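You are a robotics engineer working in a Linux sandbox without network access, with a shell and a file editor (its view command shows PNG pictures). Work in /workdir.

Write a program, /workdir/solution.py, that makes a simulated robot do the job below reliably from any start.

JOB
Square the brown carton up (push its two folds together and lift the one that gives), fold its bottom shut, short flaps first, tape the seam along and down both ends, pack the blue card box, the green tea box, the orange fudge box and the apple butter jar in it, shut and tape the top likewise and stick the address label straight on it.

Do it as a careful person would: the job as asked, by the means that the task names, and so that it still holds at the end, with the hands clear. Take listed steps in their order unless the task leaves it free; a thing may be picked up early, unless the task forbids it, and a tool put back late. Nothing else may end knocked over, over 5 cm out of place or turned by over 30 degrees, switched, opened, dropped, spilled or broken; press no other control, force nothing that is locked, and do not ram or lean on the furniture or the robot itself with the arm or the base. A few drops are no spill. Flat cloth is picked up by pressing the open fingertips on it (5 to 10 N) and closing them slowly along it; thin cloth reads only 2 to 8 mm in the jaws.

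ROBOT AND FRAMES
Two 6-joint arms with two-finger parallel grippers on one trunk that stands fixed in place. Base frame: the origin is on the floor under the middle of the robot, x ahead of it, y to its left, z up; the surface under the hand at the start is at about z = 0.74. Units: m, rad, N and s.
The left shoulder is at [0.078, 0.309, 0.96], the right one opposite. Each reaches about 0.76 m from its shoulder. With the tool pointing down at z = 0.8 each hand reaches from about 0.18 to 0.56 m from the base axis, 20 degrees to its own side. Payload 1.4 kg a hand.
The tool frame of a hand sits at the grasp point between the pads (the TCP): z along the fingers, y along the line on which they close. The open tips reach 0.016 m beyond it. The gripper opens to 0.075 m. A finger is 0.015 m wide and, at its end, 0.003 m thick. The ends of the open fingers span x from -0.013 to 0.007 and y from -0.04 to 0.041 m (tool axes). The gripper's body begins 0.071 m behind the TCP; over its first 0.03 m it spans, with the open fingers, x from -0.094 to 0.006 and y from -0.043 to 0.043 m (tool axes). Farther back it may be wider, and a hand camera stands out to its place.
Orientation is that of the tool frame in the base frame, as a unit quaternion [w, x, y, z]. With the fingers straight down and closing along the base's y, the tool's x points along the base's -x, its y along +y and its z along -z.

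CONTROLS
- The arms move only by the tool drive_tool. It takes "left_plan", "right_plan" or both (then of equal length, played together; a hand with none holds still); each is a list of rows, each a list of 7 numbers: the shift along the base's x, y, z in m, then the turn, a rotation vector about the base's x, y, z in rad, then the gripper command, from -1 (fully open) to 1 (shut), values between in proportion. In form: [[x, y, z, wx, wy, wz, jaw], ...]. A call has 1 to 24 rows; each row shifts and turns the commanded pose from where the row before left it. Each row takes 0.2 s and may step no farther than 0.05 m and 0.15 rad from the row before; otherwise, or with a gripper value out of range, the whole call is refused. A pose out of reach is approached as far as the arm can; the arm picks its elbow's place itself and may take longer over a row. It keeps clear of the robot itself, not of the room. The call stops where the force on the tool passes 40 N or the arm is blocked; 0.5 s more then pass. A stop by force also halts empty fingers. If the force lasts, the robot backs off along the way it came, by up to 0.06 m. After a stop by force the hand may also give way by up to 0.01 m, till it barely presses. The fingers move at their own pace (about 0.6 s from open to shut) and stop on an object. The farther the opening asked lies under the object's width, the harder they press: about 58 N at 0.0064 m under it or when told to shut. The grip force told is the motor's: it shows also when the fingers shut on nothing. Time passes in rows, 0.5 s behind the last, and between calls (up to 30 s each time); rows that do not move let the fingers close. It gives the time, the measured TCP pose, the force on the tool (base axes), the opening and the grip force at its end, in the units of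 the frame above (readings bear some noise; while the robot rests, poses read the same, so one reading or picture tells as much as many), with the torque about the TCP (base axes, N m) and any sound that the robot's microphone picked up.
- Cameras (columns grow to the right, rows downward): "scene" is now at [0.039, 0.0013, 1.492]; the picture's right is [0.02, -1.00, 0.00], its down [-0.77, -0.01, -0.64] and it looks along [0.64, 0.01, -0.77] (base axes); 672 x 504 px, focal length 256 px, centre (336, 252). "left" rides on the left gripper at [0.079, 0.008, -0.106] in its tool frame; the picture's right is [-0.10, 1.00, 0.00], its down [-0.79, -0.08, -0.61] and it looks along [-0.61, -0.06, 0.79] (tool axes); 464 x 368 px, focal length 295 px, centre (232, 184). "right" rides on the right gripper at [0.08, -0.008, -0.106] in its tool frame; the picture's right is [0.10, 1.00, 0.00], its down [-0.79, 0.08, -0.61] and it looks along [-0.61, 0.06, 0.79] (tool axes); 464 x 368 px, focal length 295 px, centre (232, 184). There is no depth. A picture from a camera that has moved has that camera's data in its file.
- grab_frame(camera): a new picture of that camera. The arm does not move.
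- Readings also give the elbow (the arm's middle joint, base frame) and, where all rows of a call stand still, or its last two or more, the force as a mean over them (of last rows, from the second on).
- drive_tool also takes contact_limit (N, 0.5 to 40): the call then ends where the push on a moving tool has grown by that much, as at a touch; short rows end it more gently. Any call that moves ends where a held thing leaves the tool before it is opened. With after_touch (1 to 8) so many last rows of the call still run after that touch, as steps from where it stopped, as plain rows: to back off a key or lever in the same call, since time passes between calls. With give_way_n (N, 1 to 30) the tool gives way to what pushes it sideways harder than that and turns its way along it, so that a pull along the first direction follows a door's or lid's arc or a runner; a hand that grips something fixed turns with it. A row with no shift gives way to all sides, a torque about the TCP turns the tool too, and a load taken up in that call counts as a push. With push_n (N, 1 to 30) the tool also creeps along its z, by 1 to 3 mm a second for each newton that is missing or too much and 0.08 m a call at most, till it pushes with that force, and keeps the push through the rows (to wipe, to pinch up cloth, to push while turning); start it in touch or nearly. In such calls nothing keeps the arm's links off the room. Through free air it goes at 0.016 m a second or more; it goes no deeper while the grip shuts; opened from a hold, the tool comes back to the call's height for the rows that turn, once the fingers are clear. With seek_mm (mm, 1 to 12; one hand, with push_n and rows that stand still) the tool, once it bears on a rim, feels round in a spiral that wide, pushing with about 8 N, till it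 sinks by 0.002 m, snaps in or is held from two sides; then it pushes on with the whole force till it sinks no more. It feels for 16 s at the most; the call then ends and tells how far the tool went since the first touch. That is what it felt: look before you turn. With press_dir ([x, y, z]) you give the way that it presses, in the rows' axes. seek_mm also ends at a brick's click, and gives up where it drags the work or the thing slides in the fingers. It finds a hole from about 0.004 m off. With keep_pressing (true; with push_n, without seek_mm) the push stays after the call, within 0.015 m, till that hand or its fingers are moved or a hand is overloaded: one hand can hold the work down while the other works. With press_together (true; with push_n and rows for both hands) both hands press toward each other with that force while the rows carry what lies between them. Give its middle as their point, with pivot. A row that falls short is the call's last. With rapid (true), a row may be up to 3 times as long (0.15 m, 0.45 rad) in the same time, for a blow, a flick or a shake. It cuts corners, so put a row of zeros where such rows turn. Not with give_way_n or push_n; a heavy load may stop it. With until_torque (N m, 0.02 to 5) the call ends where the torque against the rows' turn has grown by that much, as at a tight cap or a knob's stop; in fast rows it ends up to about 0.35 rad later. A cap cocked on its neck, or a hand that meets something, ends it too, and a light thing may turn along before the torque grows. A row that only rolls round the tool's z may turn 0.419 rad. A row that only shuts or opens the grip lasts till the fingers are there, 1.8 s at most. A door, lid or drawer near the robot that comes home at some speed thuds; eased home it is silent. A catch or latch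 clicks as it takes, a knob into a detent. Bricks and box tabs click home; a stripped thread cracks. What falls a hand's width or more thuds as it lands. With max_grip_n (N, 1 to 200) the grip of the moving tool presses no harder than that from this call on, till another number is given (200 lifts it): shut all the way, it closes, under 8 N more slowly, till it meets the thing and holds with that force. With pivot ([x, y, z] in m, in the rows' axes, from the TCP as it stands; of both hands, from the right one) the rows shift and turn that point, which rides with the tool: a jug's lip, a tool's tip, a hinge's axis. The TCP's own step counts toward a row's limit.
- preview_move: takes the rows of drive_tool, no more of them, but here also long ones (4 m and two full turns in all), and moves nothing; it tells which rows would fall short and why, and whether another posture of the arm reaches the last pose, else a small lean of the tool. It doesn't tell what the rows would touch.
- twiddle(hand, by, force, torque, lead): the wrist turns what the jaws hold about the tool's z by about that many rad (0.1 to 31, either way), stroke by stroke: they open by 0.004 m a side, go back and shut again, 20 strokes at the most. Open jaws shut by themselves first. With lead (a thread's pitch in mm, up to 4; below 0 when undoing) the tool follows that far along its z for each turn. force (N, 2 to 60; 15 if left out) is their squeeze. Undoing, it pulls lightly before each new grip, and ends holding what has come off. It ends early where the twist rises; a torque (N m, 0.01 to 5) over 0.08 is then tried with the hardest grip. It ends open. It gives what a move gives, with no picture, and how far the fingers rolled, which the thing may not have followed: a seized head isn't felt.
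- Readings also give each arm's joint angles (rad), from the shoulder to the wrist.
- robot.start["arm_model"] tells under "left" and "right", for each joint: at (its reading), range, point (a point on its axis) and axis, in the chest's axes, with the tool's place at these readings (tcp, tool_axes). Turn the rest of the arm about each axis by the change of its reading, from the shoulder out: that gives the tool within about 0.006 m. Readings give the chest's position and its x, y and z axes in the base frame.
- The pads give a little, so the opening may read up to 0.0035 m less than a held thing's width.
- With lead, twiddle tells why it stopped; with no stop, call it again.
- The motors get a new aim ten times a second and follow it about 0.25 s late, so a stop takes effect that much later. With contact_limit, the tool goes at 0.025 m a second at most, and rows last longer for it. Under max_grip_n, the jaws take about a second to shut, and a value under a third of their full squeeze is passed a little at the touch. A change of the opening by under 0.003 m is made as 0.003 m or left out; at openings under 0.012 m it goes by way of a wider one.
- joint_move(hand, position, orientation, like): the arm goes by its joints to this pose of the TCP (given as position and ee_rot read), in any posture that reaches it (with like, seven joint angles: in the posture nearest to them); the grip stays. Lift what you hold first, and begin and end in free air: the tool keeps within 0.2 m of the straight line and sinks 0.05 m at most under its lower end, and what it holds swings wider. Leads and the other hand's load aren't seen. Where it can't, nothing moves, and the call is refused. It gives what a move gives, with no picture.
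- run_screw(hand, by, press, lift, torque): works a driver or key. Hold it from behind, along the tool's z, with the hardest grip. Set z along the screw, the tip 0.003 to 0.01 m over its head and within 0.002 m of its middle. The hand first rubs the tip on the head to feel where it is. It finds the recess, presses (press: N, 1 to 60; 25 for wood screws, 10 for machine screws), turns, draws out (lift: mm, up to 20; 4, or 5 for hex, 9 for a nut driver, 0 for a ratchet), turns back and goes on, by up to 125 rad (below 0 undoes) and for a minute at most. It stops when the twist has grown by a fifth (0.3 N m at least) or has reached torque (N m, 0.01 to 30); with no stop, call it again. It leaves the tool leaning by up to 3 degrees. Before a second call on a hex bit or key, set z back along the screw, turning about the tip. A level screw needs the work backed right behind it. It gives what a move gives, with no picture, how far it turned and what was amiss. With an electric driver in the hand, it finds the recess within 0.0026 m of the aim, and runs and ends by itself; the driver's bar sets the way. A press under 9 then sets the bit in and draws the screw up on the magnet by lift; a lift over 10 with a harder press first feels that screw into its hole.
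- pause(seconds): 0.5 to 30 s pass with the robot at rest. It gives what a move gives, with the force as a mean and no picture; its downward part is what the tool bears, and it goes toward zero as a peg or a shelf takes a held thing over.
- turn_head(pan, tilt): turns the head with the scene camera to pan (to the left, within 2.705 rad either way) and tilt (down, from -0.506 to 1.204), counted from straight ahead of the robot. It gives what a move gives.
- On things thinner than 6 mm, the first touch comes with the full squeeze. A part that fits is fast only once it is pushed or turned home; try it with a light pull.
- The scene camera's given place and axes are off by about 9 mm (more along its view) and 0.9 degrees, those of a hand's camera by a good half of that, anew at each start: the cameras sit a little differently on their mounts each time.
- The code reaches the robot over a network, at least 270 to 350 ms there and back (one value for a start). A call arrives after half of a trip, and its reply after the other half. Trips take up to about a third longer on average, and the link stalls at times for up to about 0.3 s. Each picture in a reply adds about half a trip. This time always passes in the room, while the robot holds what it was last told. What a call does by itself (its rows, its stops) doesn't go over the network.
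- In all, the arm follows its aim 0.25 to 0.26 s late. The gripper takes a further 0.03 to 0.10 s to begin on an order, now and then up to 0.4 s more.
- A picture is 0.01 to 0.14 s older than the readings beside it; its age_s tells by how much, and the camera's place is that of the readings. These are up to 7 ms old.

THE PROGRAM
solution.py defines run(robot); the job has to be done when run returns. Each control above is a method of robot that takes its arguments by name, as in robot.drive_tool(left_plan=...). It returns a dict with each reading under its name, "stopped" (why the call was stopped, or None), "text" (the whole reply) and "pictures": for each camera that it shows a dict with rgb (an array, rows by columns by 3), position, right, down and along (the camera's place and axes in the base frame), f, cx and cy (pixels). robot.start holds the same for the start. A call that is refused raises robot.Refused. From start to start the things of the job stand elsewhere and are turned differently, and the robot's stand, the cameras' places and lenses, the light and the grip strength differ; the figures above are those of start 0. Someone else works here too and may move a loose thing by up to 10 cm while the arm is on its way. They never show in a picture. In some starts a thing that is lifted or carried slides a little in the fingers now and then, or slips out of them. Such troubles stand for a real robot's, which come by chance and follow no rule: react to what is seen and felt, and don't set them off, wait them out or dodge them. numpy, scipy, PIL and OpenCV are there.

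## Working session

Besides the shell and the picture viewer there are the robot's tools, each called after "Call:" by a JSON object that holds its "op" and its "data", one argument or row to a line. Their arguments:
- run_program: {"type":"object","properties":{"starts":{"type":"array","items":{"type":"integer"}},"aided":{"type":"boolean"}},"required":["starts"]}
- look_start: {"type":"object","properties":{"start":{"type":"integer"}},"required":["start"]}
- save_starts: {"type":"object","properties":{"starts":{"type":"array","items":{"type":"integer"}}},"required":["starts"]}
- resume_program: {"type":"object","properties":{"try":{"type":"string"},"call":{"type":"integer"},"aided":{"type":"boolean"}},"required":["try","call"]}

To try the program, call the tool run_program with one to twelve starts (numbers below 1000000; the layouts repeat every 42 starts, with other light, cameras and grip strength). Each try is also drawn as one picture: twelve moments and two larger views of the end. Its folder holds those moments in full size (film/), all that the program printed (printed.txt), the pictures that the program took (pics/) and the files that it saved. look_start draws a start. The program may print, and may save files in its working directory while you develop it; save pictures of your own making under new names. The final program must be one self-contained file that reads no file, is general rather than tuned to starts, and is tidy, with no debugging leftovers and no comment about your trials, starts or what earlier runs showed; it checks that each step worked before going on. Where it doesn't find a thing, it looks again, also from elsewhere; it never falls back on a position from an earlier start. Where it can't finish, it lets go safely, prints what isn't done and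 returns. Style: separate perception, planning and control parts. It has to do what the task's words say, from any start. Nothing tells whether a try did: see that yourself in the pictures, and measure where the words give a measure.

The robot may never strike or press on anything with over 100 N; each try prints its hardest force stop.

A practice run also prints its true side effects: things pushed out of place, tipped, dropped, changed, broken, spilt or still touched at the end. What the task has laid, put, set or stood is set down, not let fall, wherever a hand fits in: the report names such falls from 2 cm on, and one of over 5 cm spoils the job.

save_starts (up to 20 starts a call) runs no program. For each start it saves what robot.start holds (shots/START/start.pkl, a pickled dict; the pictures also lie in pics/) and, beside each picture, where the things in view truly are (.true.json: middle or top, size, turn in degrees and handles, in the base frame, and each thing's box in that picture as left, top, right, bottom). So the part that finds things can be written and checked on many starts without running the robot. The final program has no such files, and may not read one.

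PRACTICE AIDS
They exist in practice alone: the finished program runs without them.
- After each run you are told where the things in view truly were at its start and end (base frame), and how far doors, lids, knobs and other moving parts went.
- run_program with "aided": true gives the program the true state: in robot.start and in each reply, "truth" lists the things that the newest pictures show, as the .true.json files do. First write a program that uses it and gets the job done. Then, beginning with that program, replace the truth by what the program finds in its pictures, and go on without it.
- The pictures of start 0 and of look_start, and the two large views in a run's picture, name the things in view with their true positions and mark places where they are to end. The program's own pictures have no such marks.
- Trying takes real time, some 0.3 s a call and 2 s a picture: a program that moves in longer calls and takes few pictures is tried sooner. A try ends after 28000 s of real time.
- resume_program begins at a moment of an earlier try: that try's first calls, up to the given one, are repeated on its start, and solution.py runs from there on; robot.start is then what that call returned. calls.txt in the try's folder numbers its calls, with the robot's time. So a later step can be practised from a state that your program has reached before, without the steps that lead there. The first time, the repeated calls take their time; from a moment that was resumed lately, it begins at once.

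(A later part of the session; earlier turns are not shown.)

```bash
cd /workdir && for s in 42 51 52 56 53; do echo "== $s"; sed -n '/# fold the top/,$p' runs/095_start$s/log.txt | cut -c1-130 | head -36; done
```

```text
== 42
# fold the top shut 617 1257s
 C 437 -161 26 up s90 [0 0 0 0]  ~ -5,3,1 
 C 453 -152 30 up s88 [-2 39 1 -2]  ~ -5,0,-0 
 C 452 -153 30 up s88 [-2 94 1 107]  ~ -4,2,-0 
Trying to fold the top shut: the left hand met something.
 C 460 -165 26 up s90 [53 90 0 90]  ~ -23,-2,14 
 c 724 carton MOVED 22,5,-14 
Trying to fold the top shut: moved.
 C 460 -165 26 up s90 [53 90 0 90]  ~ -23,-2,14 
 c 738 carton  22,5,-14 
# tape the top 779 1548s
 C 464 -169 27 up s88 [90 93 40 90]  ~ -5,2,-1 
 grasp 11.0 -1.0
['right hand out of reach, approached as far as the arm can: row 1 (row 1: the arm would meet the other arm; short by 0.003 m and 
Trying to tape the top: an arm fell short.
['left hand out of reach, approached as far as the arm can: row 1 (row 1: the arm would meet the other arm; short by 0.016 m and 0
Getting the left hand clear: an arm fell short.
Getting the right hand clear: the right hand met something.
 ~ tape  none
Trying to tape the top: not seen.
['left hand out of reach, approached as far as the arm can: row 6 (row 6: joint 4 at its end (1 is at the shoulder); short by 0.01
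Getting the left hand clear: an arm fell short.
 C 448 73 54 ly s90 [90 90 90 90] res78 ~ none 
Trying to tape the top: not seen.
 C 448 73 54 ly s90 [90 90 90 90] res78 ~ none 
Trying to tape the top: not seen.
Not done: tape the top; stick the label on; put the tape gun back.
== 51
# fold the top shut 656 1358s
 C 439 -158 34 up s90 [0 0 0 0]  ~ -6,2,1 
 C 449 -148 36 up s88 [-2 38 1 -1]  ~ -4,-2,0 
 C 447 -145 36 up s88 [-1 99 1 107]  ~ -5,1,0 
Trying to fold the top shut: the left hand met something.
 C 450 -147 36 up s90 [53 90 0 90]  ~ -13,-0,6 
 c 767 carton MOVED 11,3,-6 
Trying to fold the top shut: moved.
 C 450 -147 36 up s90 [53 90 0 90]  ~ -13,-0,6 
 c 781 carton  11,3,-6 
# tape the top 816 1651s
 C 449 -146 36 up s88 [90 99 90 90]  ~ -5,2,0 
 c 821 tape g  -5,-7,1 
 grasp 11.0 0.0
Trying to tape the top: the tape has not stuck all the way.
 ~ tape  4,9,0
 ~ tape  6,5,-1
 C 451 -148 36 up s90 [90 90 90 90]  ~ -6,2,-0 
Trying to tape the top: the left hand met something.
 ~ tape  5,7,-1
 ~ tape  4,11,1
 C 451 -148 36 up s90 [90 90 90 90]  ~ -6,2,-0 
Trying to tape the top: the left hand met something.
 ~ tape  6,4,-2
 ~ tape  5,11,1
 C 451 -148 36 up s90 [90 90 90 90]  ~ -6,2,-0 
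Trying to tape the top: the left hand met something.
Not done: tape the top; stick the label on; put the tape gun back.
== 52
# fold the top shut 668 1355s
 C 423 -188 26 up s90 [0 0 0 0]  ~ -6,4,0 
 C 436 -170 30 up s88 [-1 38 1 -2]  ~ -5,0,0 
 C 435 -171 29 up s88 [-1 94 0 107]  ~ -6,3,-0 
 c 732 carton  6,-3,0 
Trying to fold the top shut: the left hand met something.
 C 449 -182 28 up s90 [53 90 0 90]  ~ -20,1,9 
 c 783 carton MOVED 19,2,-9 
Trying to fold the top shut: moved.
 C 449 -182 28 up s90 [53 90 0 90]  ~ -18,1,8 
 c 797 carton  17,2,-8 
# tape the top 836 1647s
 C 447 -180 28 up s88 [90 94 40 90]  ~ -6,3,-1 
 c 841 tape g  -1,-10,0 
 grasp 9.0 -1.0
 c 860 carton  6,-3,1 
['right hand out of reach, approached as far as the arm can: row 2 (row 2: the arm would meet the other arm; short by 0.009 m and 
Trying to tape the top: an arm fell short.
Getting the right hand clear: the right hand met something.
 ~ tape  none
Trying to tape the top: not seen.
 C 441 -189 33 up s90 [90 90 90 90]  ~ -6,3,0 
 C 439 -186 33 up s88 [90 94 31 90]  ~ -6,4,-0 
 c 940 tape g  -0,-6,1 
 grasp 7.0 -1.0
 c 954 carton  6,-4,0 
Trying to tape the top: stopped in row 2 (left hand): the force on the tool passed its limit at 52 N (the readings are from after 
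Getting the right hand clear: stopped in row 24 (right hand): the held thing left the tool; the commanded pose is now the measured
 c 1013 tape g MOVED 106,15,-4 
Trying to tape the top: moved.
Not done: tape the top; stick the label on; put the tape gun back.
== 56
# fold the top shut 580 1180s
 C 437 -163 24 up s90 [0 0 0 0]  ~ -6,3,-0 
 C 451 -152 29 up s88 [-2 38 1 -2]  ~ -5,-0,0 
 C 452 -154 28 up s88 [-1 93 1 107]  ~ -6,2,0 
 c 646 carton  6,-2,-0 
Trying to fold the top shut: the right hand met something.
 C 455 -154 32 up s90 [0 90 0 66]  ~ -7,2,0 
 C 453 -152 32 up s88 [5 93 1 106]  ~ -5,2,1 
Trying to fold the top shut: the left hand met something.
 C 458 -157 29 up s90 [53 90 0 90]  ~ -19,-1,10 
 c 744 carton MOVED 18,4,-10 
Trying to fold the top shut: moved.
 C 458 -157 29 up s90 [53 90 0 90]  ~ -17,-1,9 
 c 758 carton  16,3,-9 
# tape the top 794 1562s
 C 456 -155 29 up s88 [90 93 90 90]  ~ -6,2,0 
 c 799 tape g  -5,-4,1 
 grasp 10.0 -2.0
 c 813 carton  6,-2,-0 
['right hand out of reach, approached as far as the arm can: row 1 (row 1: the arm would meet the other arm; short by 0.008 m and 
Trying to tape the top: an arm fell short.
['left hand out of reach, approached as far as the arm can: row 1 (row 1: the arm would meet the other arm; short by 0.01 m and 0.
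Getting the left hand clear: an arm fell short.
['right hand out of reach, approached as far as the arm can: row 1 (row 1: the arm would meet the other arm; short by 0.022 m and 
Getting the right hand clear: an arm fell short.
Getting the right hand clear: the right hand met something.
 ~ tape  none
Trying to tape the top: not seen.
['left hand out of reach, approached as far as the arm can: row 1 (row 1: joint 4 at its end (1 is at the shoulder); short by 0.01
Getting the left hand clear: an arm fell short.
 C 458 -155 29 up s90 [90 90 90 90]  ~ -7,2,0 
Trying to tape the top: the left hand met something.
 C 458 -155 29 up s90 [90 90 90 90]  ~ -7,2,0 
Trying to tape the top: the left hand met something.
Not done: tape the top; stick the label on; put the tape gun back.
== 53
# fold the top shut 761 1489s
 C 435 -142 32 up s90 [0 0 0 0]  ~ -7,2,0 
 C 450 -129 36 up s88 [-2 38 1 -1]  ~ -6,-1,-1 
 C 447 -128 36 up s88 [-1 98 1 107]  ~ -7,2,-0 
 c 825 carton  7,-2,0 
Trying to fold the top shut: the left hand met something.
 C 453 -133 33 up s90 [53 90 0 90]  ~ -12,2,3 
 c 878 carton  10,1,-3 
# tape the top 917 1738s
 C 455 -131 32 up s88 [90 98 90 90]  ~ -7,2,0 
 c 922 tape g  -2,-12,-0 
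 grasp 9.0 -1.0
 c 939 carton  7,-2,-0 
 C 457 -133 32 up s90 [90 90 90 90]  ~ -8,2,-0 
# stick the label on 999 1885s
 C 457 -133 32 up s90 [90 90 90 90]  ~ -8,2,-0 
 c 1013 carton  6,-0,0 
 C 457 -133 32 up s90 [90 90 90 90]  ~ -8,4,-1 
 c 1033 carton  6,-1,0 
# put the tape gun back 1039 1990s
 ~ tape  3,13,0
 c 1044 tape g  -3,-13,-0 
 ~ tape  6,15,3
The carton is packed, taped and labelled.
```

```bash
cd /workdir && cat t_pair.py | head -40; grep -h "out of reach" runs/095_start{42,52,56}/log.txt | cut -c1-260; python trc.py 095 56 812 850
```

```text
from core import *
import core
np.set_printoptions(precision=0,suppress=True,linewidth=200)
def apart(p,q,aims=False):
    f=lambda p:p.arm.balls((p.aims() if aims else p.joints())[0],p.gaps.max())
    (a,r),(b,s)=f(p),f(q); a=a.reshape(-1,len(r),3); b=b.reshape(-1,len(s),3)
    D=(length(a[:,None,:,None]-b[None,:,None])-r[:,None]-s).min((0,1)); i,j=np.unravel_index(D.argmin(),D.shape); return '%3.0f(%d,%d)'%(D.min()*1000,i-len(HAND),j-len(HAND))
room=Room([],Table(.15,-.2,0).boxes())
if __name__=='__main__':
  for shut in (False,True):
    for x,y,yaw in((.44,-.15,30),(.40,-.2,28),(.47,-.1,34),(.44,-.22,40),(.42,-.08,22)):
        c=Carton(x,y,yaw,True,90,tail_shut=shut)
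        try: p=plan_sealing(c,Table(.15,-.2,0),room).paths
        except Setback as e: print(shut,x,y,yaw,e); continue
        st,sh,lo,ta=p[:4],p[4:11],p[11:18],p[18:]
        print(shut,x,y,yaw,*[apart(a,b)+'/'+apart(a,b,True)[:3] for a,b in((sh[1],st[2][-1:]),(sh[2],sh[4]+sh[5]),(sh[2],lo[1]),(lo[5],lo[2]),(lo[6],ta[2]+ta[3]+ta[4]),(ta[9][-1:],ta[5]+ta[6]+ta[7]))])
['right hand out of reach, approached as far as the arm can: row 1 (row 1: the arm would meet the other arm; short by 0.003 m and 0.017 rad)']
['left hand out of reach, approached as far as the arm can: row 1 (row 1: the arm would meet the other arm; short by 0.016 m and 0.017 rad)']
['left hand out of reach, approached as far as the arm can: row 6 (row 6: joint 4 at its end (1 is at the shoulder); short by 0.016 m and 0.052 rad)']
['right hand out of reach, approached as far as the arm can: row 2 (row 2: the arm would meet the other arm; short by 0.009 m and 0.017 rad)']
['right hand out of reach, approached as far as the arm can: row 1 (row 1: the arm would meet the other arm; short by 0.008 m and 0.017 rad)']
['left hand out of reach, approached as far as the arm can: row 1 (row 1: the arm would meet the other arm; short by 0.01 m and 0.017 rad)']
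['right hand out of reach, approached as far as the arm can: row 1 (row 1: the arm would meet the other arm; short by 0.022 m and 0.07 rad)']
['left hand out of reach, approached as far as the arm can: row 1 (row 1: joint 4 at its end (1 is at the shoulder); short by 0.012 m and 0.035 rad)']
812 l -29,68,-2 z-9,-81,-57 g56 F0,0,14 r 19,-175,130 z98,0,-15 g22 F0,-1,-2  
813 pic
814 l -29,68,-2 z-9,-81,-57 g56 F1,0,15 r 19,-171,133 z98,-1,-15 g22 F2,-5,-3  
815 l -29,68,-2 z-9,-81,-57 g56 F0,0,15 r 20,-171,131 z98,0,-15 g22 F-1,0,-4  
816 l -29,68,-2 z-9,-81,-57 g56 F0,0,16 r 20,-170,131 z98,0,-15 g22 F2,-4,-3 rip 
817 l -29,68,-2 z-9,-81,-57 g56 F0,0,15 r 17,-171,137 z98,-1,-17 g22 F0,-4,-6  
818 l -29,68,-2 z-9,-81,-57 g56 F0,0,16 r 17,-171,153 z98,-1,-17 g22 F1,-4,-6 rip 
819 l -29,68,-2 z-9,-81,-57 g56 F0,0,15 r 18,-170,169 z98,0,-16 g22 F0,-4,-5 rip 
820 l -29,68,-2 z-9,-81,-57 g56 F0,0,15 r 17,-173,171 z98,-1,-15 g22 F4,-4,-4  
821 l -29,68,-2 z-9,-81,-57 g56 F0,0,14 r 20,-175,178 z98,0,-14 g22 F-1,1,-4  
822 l -29,68,-2 z-9,-81,-57 g56 F0,0,15 r 20,-176,185 z98,0,-16 g22 F0,1,-8  
823 l -29,68,-2 z-9,-81,-57 g56 F0,0,15 r 18,-174,198 z98,0,-15 g22 F1,-1,-3  
824 l -29,68,-2 z-9,-81,-57 g56 F0,0,15 r 19,-164,207 z98,0,-15 g22 F1,-2,-3  
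825 l -29,68,-2 z-9,-81,-57 g56 F0,0,14 r 18,-151,202 z98,0,-16 g22 F6,-5,-2  
826 l -29,68,-2 z-9,-81,-57 g56 F0,0,14 r 16,-149,188 z98,0,-19 g22 F0,0,0 rip 
827 l -29,68,-2 z-9,-81,-57 g56 F0,0,15 r 22,-145,191 z98,0,-15 g22 F0,-2,1  
828 l -29,68,-2 z-9,-81,-57 g56 F0,0,15 r 21,-133,191 z98,-1,-15 g22 F2,-3,2 rip 
829 l -29,68,-2 z-9,-81,-57 g56 F0,0,15 r 21,-115,191 z98,0,-16 g22 F0,-2,1 rip 
830 l -29,68,-1 z-9,-81,-56 g56 F0,0,14 r 21,-99,191 z98,0,-16 g22 F0,-2,2  
831 l -29,68,-1 z-9,-81,-56 g56 F0,0,14 r 21,-84,192 z98,0,-15 g22 F3,-4,1 rip 
832 l -29,68,-1 z-9,-81,-56 g56 F0,0,14 r 20,-70,192 z98,0,-15 g22 F2,-2,2 rip 
833 l -33,62,5 z-9,-83,-54 g56 F0,1,0 r 20,-70,192 z98,0,-15 g22 F1,-1,2  
834 l -50,88,55 z-10,-83,-54 g56 F1,-1,-3 r 20,-70,192 z98,0,-15 g22 F0,-1,0  
835 l 55,51,33 z-43,-74,-50 g0 F-1,1,0 r 20,-70,192 z98,0,-15 g22 F1,-1,1  
836 l 56,54,-4 z-42,-73,-52 g0 F1,0,19 r 21,-69,192 z98,0,-15 g22 F1,-1,1  
837 l 57,54,-4 z-42,-73,-52 g0 F0,-1,20 r 21,-40,194 z98,-1,-16 g22 F0,-2,2 rip 
838 l 57,54,-4 z-42,-73,-52 g0 F0,0,19 r 18,-12,196 z98,-2,-15 g22 F1,-3,0 rip 
839 l 57,54,-4 z-42,-73,-52 g0 F0,0,20 r 19,15,196 z98,-4,-16 g22 F2,-2,1  
840 l 57,54,-4 z-42,-73,-52 g0 F0,0,20 r 19,44,194 z98,-5,-15 g22 F0,0,2 rip 
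841 l 57,54,-4 z-42,-73,-52 g0 F0,0,20 r 19,70,192 z98,-6,-14 g22 F-2,-1,0 rip 
842 l 57,54,-4 z-42,-73,-52 g0 F0,0,20 r 19,98,189 z98,-7,-13 g22 F0,-1,0  
843 l 57,54,-4 z-42,-73,-52 g0 F0,0,19 r 19,125,186 z98,-9,-12 g22 F-2,-2,0 rip 
844 l 57,54,-4 z-42,-73,-52 g0 F0,0,20 r 19,152,181 z98,-9,-12 g22 F0,-3,2 rip 
845 l 57,54,-4 z-42,-73,-52 g0 F0,0,19 r 18,164,180 z98,-9,-12 g22 F1,0,2  
846 l 57,54,-4 z-42,-73,-52 g0 F0,0,21 r 18,169,181 z98,-9,-12 g22 F0,0,1 rip 
847 l 57,54,-4 z-42,-73,-52 g0 F0,1,20 r 18,171,183 z98,-9,-12 g22 F-2,-2,-4  
848 l 57,54,-4 z-42,-73,-52 g0 F0,0,21 r 18,181,190 z98,-8,-11 g22 F-1,-1,-4  
849 l 57,54,-4 z-42,-73,-52 g0 F0,0,19 r 19,195,186 z98,-9,-12 g22 F3,0,-4  
850 l 57,54,-4 z-42,-73,-52 g0 F-1,0,19 r 19,207,178 z98,-9,-12 g22 F-1,-1,-4  
```

```bash
cd /workdir && wc -l src/*.py && ls runs | tail -20 && cat ed.py
```

```text
   149 src/10_geometry.py
   145 src/20_robot.py
   263 src/30_things.py
   403 src/40_perception.py
   236 src/50_planning.py
   478 src/60_scripts.py
   132 src/65_places.py
   218 src/70_control.py
   107 src/75_eye.py
   556 src/80_job.py
    70 src/hook.py
  2757 total
093_start50
093_start51
093_start53
093_start54
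093_start56
093_start57
094_start19
095_start42
095_start44
095_start46
095_start47
095_start49
095_start50
095_start51
095_start52
095_start53
095_start54
095_start56
095_start57
096_start17
def sub(f,a,b,n=1):
    f='/workdir/'+f if '/' in f or f.endswith('.py') else __import__('glob').glob('/workdir/src/%s_*.py'%f)[0]
    s=open(f).read(); assert s.count(a)>=1,(f,a); assert n!=1 or s.count(a)==1,('many',f,a); open(f,'w').write(s.replace(a,b))
def between(f,a,b,new):
    """replace from the start of a up to (not including) b"""
    f='/workdir/'+f if '/' in f or f.endswith('.py') else __import__('glob').glob('/workdir/src/%s_*.py'%f)[0]
    s=open(f).read(); assert s.count(a)==1,(f,a,s.count(a)); i=s.index(a); j=s.index(b,i+1) if b else len(s); open(f,'w').write(s[:i]+new+s[j:])
```

```bash
cd /workdir && cat src/80_job.py
```

```text
# ======================================================================================
# The job
# ======================================================================================

class Job:
    """The steps of the job. Each looks, acts and checks, and can be begun again after a setback."""

    TRIES = 5
    SQUARE = 83                         # the least angle between the walls that will do
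    GOODS_GRIP, LABEL_GRIP = 12, 20

    def __init__(self, robot):
        self.driver = Driver(robot)
        self.eye = Eye(self.driver)
        self.scene = self.places = self.gun_home = None
        self.sprung = {}                        # angles to which the flaps go back if the hands let go
        self.carried = {}                       # for a hand: what it carries, and the paths to put that back

    def steps(self):
        return {'find the things': self.survey,
                'make room': self.make_room,
                'square the carton': self.square,
                'stand it bottom up': lambda: self.stand(self.places.upturned),
                'fold the bottom shut': lambda: self.fold(self.places.upturned),
                'tape the bottom': self.tape,
                'lay it on its side': self.tumble,
                'stand it upright': lambda: self.stand(self.places.upright),
                **{f'pack the {name}': lambda name=name: self.pack(name) for name in STOWAGE},
                'fold the top shut': lambda: self.fold(self.places.upright),
                'tape the top': self.tape,
                'stick the label on': self.label,
                'put the tape gun back': self.return_gun}

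    def run(self):
        names = list(self.steps())
        for name, step in self.steps().items():
            if not self.attempt(name, step):
                print('Not done: ' + '; '.join(names[names.index(name):]) + '.')
                return
        self.park()
        print('The carton is packed, taped and labelled.')

    def attempt(self, name, step):
        for _ in range(self.TRIES):
            try:
                step()
                return True
            except Setback as setback:
                print(f'Trying to {name}: {setback}.')
                self.recover()
        return False

    def recover(self):
        """Put down what the hands hold, let go and get clear."""
        if self.sprung:
            self.sprung, self.scene.carton = {}, replace(self.scene.carton, **self.sprung)
        for action in (self.let_go, self.back_off, self.put_down, self.park):
            for arm in ARMS:
                try:
                    action(arm)
                except Setback as setback:
                    print(f'Getting the {arm.name} hand clear: {setback}.')

    def let_go(self, arm):
        """Stop pushing, and open jaws that pinch something which is not being carried."""
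        driver = self.driver
        driver.relax(arm)
        if driver.gap(arm) < 0.01:
            self.carried.pop(arm, None)
            driver.unload(arm)
        if arm not in self.carried and driver.key[arm].gaps[0] == 0 and driver.gap(arm) > 0.001:
            driver.grip(arm, min(driver.gap(arm) + 0.03, OPEN))

    def back_off(self, arm):
        driver = self.driver
        if not driver.is_parked(arm):
            driver.follow(plan_retreat(driver.here(arm), self.room().beside(driver.here(other(arm)))), step=0.015)

    def room(self, *without):
        carried = [thing for thing, _, _ in self.carried.values()]
        return self.scene.room(*without, *carried) if self.scene else UNKNOWN_ROOM

    def park(self, *arms):
        for arm in arms or (RIGHT, LEFT):
            if not self.driver.is_parked(arm):
                self.go(posture(arm, Arm.PARKED))

    def go(self, *paths):
        for path in paths:
            self.driver.travel(path, self.room())

    def look(self, *shapes, **free):
        """Find the carton with the arms out of the way."""
        self.park()
        return self.eye.carton(shapes or [self.scene.carton], **free)

    def survey(self):
        self.park()
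        self.eye.calibrate()
        self.scene = self.eye.survey()
        self.places, self.gun_home = choose_places(self.scene), self.scene.gun

    # ---- Carrying ----

    def pick_up(self, thing, take, lift, width, force):
        """Take a thing that reads so wide in the jaws and lift it."""
        driver, arm = self.driver, take.arm
        self.go(take)
        self.eye.confirm(thing, arm if isinstance(thing, Good) else None)
        driver.follow(take, step=0.012, every=4, steer=[arm], guard=0.02)
        driver.settle(arm)
        self.carried[arm] = thing, lift[:1] + replace(take[-1:], gaps=0, held=lift.held), take[::-1]
        if abs(driver.grip(arm, 0, force) - width) > 0.008:
            raise Setback(f'the {thing.name} is not in the jaws')
        driver.relax(arm)
        if isinstance(thing, Gun):
            driver.load[arm] = Gun.WEIGHT, driver.pose(arm).local(thing.frame.place(Gun.CENTRE))
        driver.follow(lift)
        if abs(driver.gap(arm) - width) > 0.008:
            raise Setback(f'the {thing.name} has slipped')

    def put_down(self, arm, *paths):
        """Set down what a hand carries, at the end of the given way or else where it was taken."""
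        driver = self.driver
        if arm not in self.carried:
            return
        lower, leave = paths or self.carried[arm][1:]
        if length(driver.where(arm, NIL) - lower.tcp()[0]) > 0.03:
            self.go(lower)
        driver.follow(lower.shifted(0.004 * UP), step=0.012, every=4, steer=[arm], guard=0.03)
        driver.follow(replace(lower[-1:], pushes=downward(4)), step=0.004)
        driver.unload(arm)
        driver.relax(arm)
        del self.carried[arm]
        driver.grip(arm, leave.gaps[0])
        driver.follow(leave[1:], step=0.015)

    def move(self, good, target, plan):
        take, lift, lower, leave = plan
        self.pick_up(good, take, lift, good.size[1], self.GOODS_GRIP)
        self.go(lower)
        self.put_down(take.arm, lower, leave)
        self.scene.goods[good.name] = target
        self.park()
        self.scene.goods[good.name] = self.eye.thing(target)

    def slide_gun(self, target):
        driver, scene = self.driver, self.scene
        self.park()
        gun = scene.gun = self.eye.thing(scene.gun)
        if gun.is_near(target, 0.02, 6):
            return
        take, slide, leave = plan_gun_slide(gun, target, self.room(gun))
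        self.go(take)
        self.eye.confirm(gun)
        driver.follow(take, step=0.012, every=4, steer=[RIGHT], guard=0.02)
        driver.settle(RIGHT)
        if abs(driver.grip(RIGHT, 0) - Gun.HANDLE) > 0.008:
            driver.grip(RIGHT, GUN_GAP)
            raise Setback('the tape gun is not in the jaws')
        driver.follow(slide, step=0.012, every=6, steer=[RIGHT])
        driver.relax(RIGHT)
        driver.grip(RIGHT, GUN_GAP)
        driver.follow(leave[1:])
        scene.gun = target
        self.park()
        gun = scene.gun = self.eye.thing(target)
        if not gun.is_near(target, 0.03, 12):
            raise Setback('the tape gun is not at its place')

    def return_gun(self):
        self.slide_gun(plan_gun_return(self.scene.gun, self.gun_home, self.room(self.scene.gun)))

    def clear(self, needed, *but):
        """Move the goods that stand where space is needed."""
        goods = self.scene.goods
        for name in sorted(goods, key=lambda name: -goods[name].y):
            if goods[name] not in but and in_the_way(goods[name], needed):
                self.park()
                good = goods[name] = self.eye.thing(goods[name])
                self.move(good, *plan_clearing(good, self.scene, needed))

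    def make_room(self):
        self.clear(self.places.needed)
        self.place_flat(self.look())
        self.park_gun()

    def park_gun(self):
        driver, scene = self.driver, self.scene
        for _ in range(4):
            self.park()
            gun = scene.gun = self.eye.thing(scene.gun)
            try:
                target = plan_gun_parking(scene, self.places)[0]
            except Setback:
                behind, pull = plan_gun_pull(gun, self.room(gun))
                self.go(behind)
                self.eye.confirm(gun)
                driver.follow(behind, step=0.012, every=4, steer=[RIGHT], guard=0.02)
                driver.follow(pull, step=0.008)
            else:
                return None if target is gun else self.slide_gun(target)
        raise Setback('the tape gun is out of reach')

    # ---- Erecting ----

    def drag(self, flat, paths):
        """Slide the flat carton under the fingertips."""
        driver, arms = self.driver, [path.arm for path in paths]
        self.go(*paths)
        self.eye.confirm(flat)
        driver.follow(*[path[:2] for path in paths], step=0.015, every=3, steer=arms)
        driver.follow(*[path[2:-2] for path in paths], step=0.008, every=3, press=arms)
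        driver.follow(*[path[[-3] * 3] for path in paths], every=1, press=arms)
        driver.relax(*arms)
        driver.follow(*[path[-1:] for path in paths])

    def place_flat(self, flat):
        """Bring the carton to its place for squaring, as far as can be, and tell where it has got to."""
        for _ in range(3):
            target = replace(self.places.flat, shear=flat.shear)
            if flat.shear > 40 or flat.is_near(target, 0.018, 5):
                break
            try:
                plan = cheapest(enumerate((ARMS, [RIGHT])), lambda arms: plan_drag(flat, target, self.room(flat), arms), 1)[1]
            except Setback:
                break
            self.drag(flat, plan.paths)
            flat = self.look(target, flat)
        return flat

    def look_opened(self):
        """Find the lying carton, however far it has opened."""
        carton = self.look(*[replace(self.scene.carton, shear=shear) for shear in (2, 45, 90)], shear=4)
        if carton.shear < 6:
            carton = self.scene.carton = replace(carton, shear=2)
        return carton

    def pin(self, flat, land, nudge, pin, leave):
        """Feel for the table, then for the ledge by which the lower flap juts out, and press on that.

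        Tell by how much the ledge is off the planned one.
        """
        driver, amends = self.driver, NIL
        for _ in range(4):
            driver.follow(land[:2], step=0.01, every=3, steer=[LEFT])
            driver.follow(land[2:], step=0.003)
            table = driver.where(LEFT)[2]
            shift = amends + (table - TABLE_Z + 0.0005) * UP
            driver.follow(nudge[:1].shifted(shift), step=0.004)
            driver.follow(nudge[1:].shifted(shift), step=0.004, every=1, steer=[LEFT])
            shift = shift - driver.error(LEFT) * (1, 1, 0)
            driver.follow(pin.shifted(shift), step=0.004)
            layers = round((driver.where(LEFT)[2] - table) / (Carton.CARD + 0.0004) + 0.15)
            if layers == 1:
                return shift
            amends = amends + (flat.frame.along(0.006, 0, 0.002) if layers < 1 else -0.002 * UP)
            driver.relax(LEFT)
            driver.follow(leave[:2].shifted(shift), step=0.01)
        raise Setback('the fingertip does not find the lower flap')

    def square(self):
        driver = self.driver
        flat = self.place_flat(self.look_opened() if self.scene.carton.shear > 2 else self.look())
        if flat.shear > self.SQUARE:
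            return
        land, nudge, pin, leave, meet, arc, back = plan_squaring(flat, self.room(flat))
        self.go(land, meet)
        self.eye.confirm(flat)
        pinned = self.pin(flat, land, nudge, pin, leave)
        along, across = flat.frame.axes.T[:2]
        ahead = (NUDGE + pinned @ along) * along
        driver.follow(meet[:3].shifted(ahead), step=0.01, every=3, steer=[RIGHT])
        driver.follow(meet[3:].shifted(ahead), step=0.003)
        slid = 0.002 - driver.error(RIGHT) @ across
        if slid > 0.024:
            raise Setback('the carton slides away')
        self.scene.carton = replace(flat, shear=90)
        driver.bear(arc.shifted(ahead + slid * across), guard=0.035)
        driver.pause(15)
        driver.relax(RIGHT)
        driver.follow(back.shifted(ahead + slid * across))
        driver.relax(LEFT)
        driver.follow(leave.shifted(pinned), step=0.01)
        if self.look_opened().shear < self.SQUARE:
            raise Setback('the carton is not square')

    def stand(self, target):
        driver, tube = self.driver, self.look()
        enter, hook, pinch, carry, land, leave = plan_raising(tube, target, self.room(tube))
        self.go(enter)
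        self.eye.confirm(tube)
        driver.follow(enter, step=0.012, every=3, steer=[LEFT], guard=0.015)
        driver.follow(hook, step=0.015)
        driver.follow(pinch)
        driver.grip(LEFT, 0)
        driver.follow(carry, step=0.015, every=6, steer=[LEFT], guard=0.04)
        driver.follow(land, step=0.008, every=5, steer=[LEFT], guard=0.04)
        driver.relax(LEFT)
        driver.grip(LEFT, OPEN)
        driver.follow(leave, step=0.015)
        self.scene.carton = replace(target, shear=tube.shear)
        if not self.look(self.scene.carton, tube, **({} if tube.tail_shut else dict(shear=2))).standing:
            raise Setback('the carton does not stand')

    def clamp(self, plan):
        """Take the carton by its ends through a plan's moves."""
        driver = self.driver
        clamps, moves, releases = (plan.paths[i::3] for i in range(3))
        self.go(*clamps)
        self.eye.confirm(self.scene.carton)
        driver.follow(*[path[:2] for path in clamps], step=0.015)
        driver.settle(*ARMS)
        driver.follow(*[path[2:] for path in clamps], step=0.006)
        driver.follow(*moves, step=0.008)
        driver.follow(*releases, step=0.01)

    def tumble(self):
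        carton, target = self.look(), self.places.lying
        self.clamp(plan_tumble(carton, target, self.room(carton)))
        self.scene.carton = target
        if self.look(target, carton).standing:
            raise Setback('the carton has not gone over')

    # ---- Sealing ----

    def steady(self, target):
        """Hold the open carton at its place with the right hand; tell the way to let go of it."""
        driver, carton = self.driver, self.scene.carton
        target = replace(carton, x=target.x, y=target.y, yaw=target.yaw)
        take, slide, turn, leave = plan_steadying(carton, target, self.room(carton))
        self.go(take)
        self.eye.confirm(carton)
        driver.follow(take, step=0.012, every=3, steer=[RIGHT], guard=0.015)
        driver.settle(RIGHT)
        if not 0.001 < driver.grip(RIGHT, 0) < 0.007:
            raise Setback('the flap is not in the jaws')
        driver.follow(slide, step=0.01, every=6, steer=[RIGHT])
        driver.follow(turn, step=0.012, every=4, steer=[RIGHT])
        self.sprung['right'] = 20
        self.eye.carton([steadied(target)])
        return leave

    def folded(self, **sprung):
        self.sprung.update(sprung)
        self.scene.carton = replace(self.scene.carton, **dict.fromkeys(sprung, 90))

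    def fold_short_flaps(self, place):
        """The left hand is left holding its flap down; the right one stays down by itself."""
        driver, scene = self.driver, self.scene
        let_go = self.steady(place) if scene.carton.left < 45 else None
        left_in, left_fold, left_hold, right_in, right_fold, bend, right_out = plan_short_flaps(
            scene.carton, self.room(scene.carton), driver.here(RIGHT))
        self.go(left_in)
        driver.follow(left_in, step=0.015)
        driver.settle(LEFT, within=0.002)
        driver.bear(left_fold)
        self.folded(left=66)
        driver.follow(left_hold, step=0.004, guard=0.03)
        if let_go:
            driver.relax(RIGHT)
            driver.follow(let_go, step=0.008)
        if scene.carton.right < 90:
            self.go(right_in)
            driver.follow(right_in, step=0.015)
            driver.bear(right_fold)
            driver.follow(bend, step=0.014, every=1, steer=[RIGHT])
            driver.settle(RIGHT, within=0.004, tries=3)
            driver.pause(8)
            self.folded(right=90)
            driver.relax(RIGHT)
            driver.follow(right_out)
            self.park(RIGHT)
        self.eye.carton([scene.carton])

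    def fold_long_flaps(self):
        """The left hand is left holding both down."""
        driver, carton = self.driver, self.scene.carton
        near_in, near_fold, near_hold, near_out, far_in, far_fold, hold = plan_long_flaps(
            carton, self.room(carton), driver.here(LEFT))
        if driver.is_parked(LEFT):
            self.go(far_in)
        self.go(near_in)
        self.eye.confirm(carton)
        driver.follow(near_in, step=0.015)
        driver.bear(near_fold)
        self.folded(left=90, near=53)
        driver.follow(near_hold, step=0.004, every=2, press=[RIGHT])
        driver.relax(LEFT)
        driver.follow(far_in, step=0.012, every=3, steer=[LEFT])
        driver.bear(far_fold)
        self.folded(far=53)
        driver.follow(hold, step=0.004, every=2, press=[LEFT], guard=0.025)
        driver.relax(RIGHT)
        driver.follow(near_out)

    def fold(self, place):
        carton = self.look()
        if carton.near < 45:
            self.fold_short_flaps(place)
        if carton.far < 45:
            self.fold_long_flaps()

    def hold_flaps(self):
        """Get the gun ready and press the folded flaps down again."""
        scene = self.scene
        self.park()
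        self.park_gun()
        carton = self.look(scene.carton, replace(scene.carton, **SHUT))
        hold, = plan_holding(carton, self.room(carton))
        self.go(hold)
        self.eye.confirm(carton)
        self.driver.follow(hold[:2], step=0.012)
        self.driver.settle(LEFT)
        self.driver.follow(hold[2:], step=0.004, every=3, steer=[LEFT], guard=0.03)
        self.folded(near=53, far=53)

    def tape(self):
        driver, scene = self.driver, self.scene
        if not self.sprung:
            self.hold_flaps()
        self.park(RIGHT)
        view = self.eye.view()
        carton, gun = self.eye.carton([scene.carton], view), self.eye.thing(scene.gun, view)
        scene.gun = gun
        take, lift = plan_gun_lift(gun, self.room(gun))
        room = self.room(gun, carton)
        showing = plan_taping(carton, GUN_GRASP, room).paths[0]
        self.pick_up(gun, take, lift, Gun.HANDLE, 200)
        self.go(showing)
        self.roll_tape(plan_taping(carton, self.eye.gun_grasp(view), room))
        self.put_down(RIGHT)
        self.look()
        if not is_taped(self.eye.latest, scene.carton):
            raise Setback('the tape does not cover the seam')

    def roll_tape(self, plan):
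        """Lay one strip. The roller feels for the first wall and the top, since the gun is long and the wrist soft."""
        driver = self.driver
        approach, touch, wall, corner, first, second, over, down, leave, press = plan

        def roll(path, **options):
            driver.follow(path, step=0.007, every=2, **{'press' if path.pushes.any() else 'steer': [RIGHT]}, **options)
        driver.follow(approach, step=0.012, every=3, steer=[RIGHT])
        self.eye.confirm(self.scene.carton)
        driver.follow(touch, every=1, press=[RIGHT])
        felt = driver.felt(RIGHT)
        driver.heard.clear()
        roll(wall.shifted(felt))
        driver.relax(RIGHT)
        begun = 'rip' in driver.heard
        roll(corner.shifted(felt))
        roll(first.shifted(felt))
        self.sprung = {}
        driver.relax(LEFT)
        self.back_off(LEFT)
        self.go(press)
        driver.follow(press, step=0.008)
        roll(second.shifted(felt))
        felt = felt + driver.felt(RIGHT)
        roll(over.shifted(felt))
        whole = 'snap' not in driver.heard
        driver.heard.clear()
        roll(down.shifted(felt), until='snap')
        driver.relax(RIGHT)
        driver.follow(leave, step=0.015)
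        driver.relax(LEFT)
        driver.follow(press[:1])
        if not (begun and whole):
            raise Setback('the tape has not stuck all the way')

    # ---- Packing and labelling ----

    def peek(self, thing):
        """A view from close above a thing's place, by the right hand's camera."""
        self.go(*plan_peek(thing.frame.origin, self.room()))
        return self.eye.hand_view(RIGHT)

    def locate(self, good):
        """Where a good is on the table, or None if it is in the carton."""
        for look in (self.eye.view, lambda: self.peek(good)):
            with suppress(Setback):
                return self.eye.thing(good, look())
        if not is_packed(self.peek(self.scene.carton), good, self.scene.carton):
            raise Setback(f'the {good.name} is not to be seen')

    def fetch(self, good):
        """Bring a good to where the right hand can take it, and tell where it has got to."""
        try:
            passing = plan_passing(good, self.scene)
        except Setback:
            self.clear(STAGE, good)
            passing = plan_passing(good, self.scene)
        self.move(good, *passing)
        return self.scene.goods[good.name]

    def pack(self, name):
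        scene, carton = self.scene, self.look()
        good = scene.goods[name] = self.locate(scene.goods[name])
        if good:
            try:
                plan = plan_packing(good, carton, self.room(good, carton))
            except Setback:
                good = self.fetch(good)
                plan = plan_packing(good, carton, self.room(good, carton))
            take, lift, way_in, way_out = plan
            self.pick_up(good, take, lift, good.size[1], self.GOODS_GRIP)
            self.go(way_in)
            self.eye.confirm(carton)
            self.put_down(RIGHT, way_in, way_out)
            if not is_packed(self.eye.hand_view(RIGHT), good, carton):
                raise Setback(f'the {name} is not in the carton')
        del scene.goods[name]

    def lay_label(self, carton):
        driver, scene = self.driver, self.scene
        feeder = scene.feeder = self.eye.thing(scene.feeder)
        if not is_loaded(self.eye.latest, feeder):
            raise Setback('the label is not to be seen')
        take, draw, lay, leave, dab = plan_labelling(feeder, carton, self.room(feeder, carton))
        self.go(take)
        self.eye.confirm(feeder)
        driver.follow(take[:2])
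        driver.settle(LEFT)
        driver.follow(take[2:], step=0.008, every=2, steer=[LEFT], guard=0.015)
        driver.grip(LEFT, 0, self.LABEL_GRIP)
        driver.follow(draw, step=0.01)
        self.go(lay)
        self.eye.confirm(carton)
        if is_loaded(self.eye.latest, feeder):
            raise Setback('the label has stayed on the feeder')
        driver.follow(lay, step=0.008, every=2, steer=[LEFT])
        self.go(dab)
        driver.follow(dab[:4], step=0.008)
        driver.grip(LEFT, leave.gaps[0])
        driver.follow(leave, step=0.01)
        driver.follow(dab[4:], step=0.01)

    def label(self):
        carton = self.look()
        if not find_label(self.eye.latest, carton):
            self.lay_label(carton)
            carton = self.look()
        label = find_label(self.eye.latest, carton)
        if not label:
            raise Setback('the label is not on the carton')
        dabs, = plan_smoothing(label, carton, self.room(carton))
        self.go(dabs)
        self.eye.confirm(carton)
        self.driver.follow(dabs, step=0.012)
        if abs(label.yaw - carton.yaw) > 8:
            print('The label is not quite straight.')


def run(robot):
    Job(robot).run()
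```

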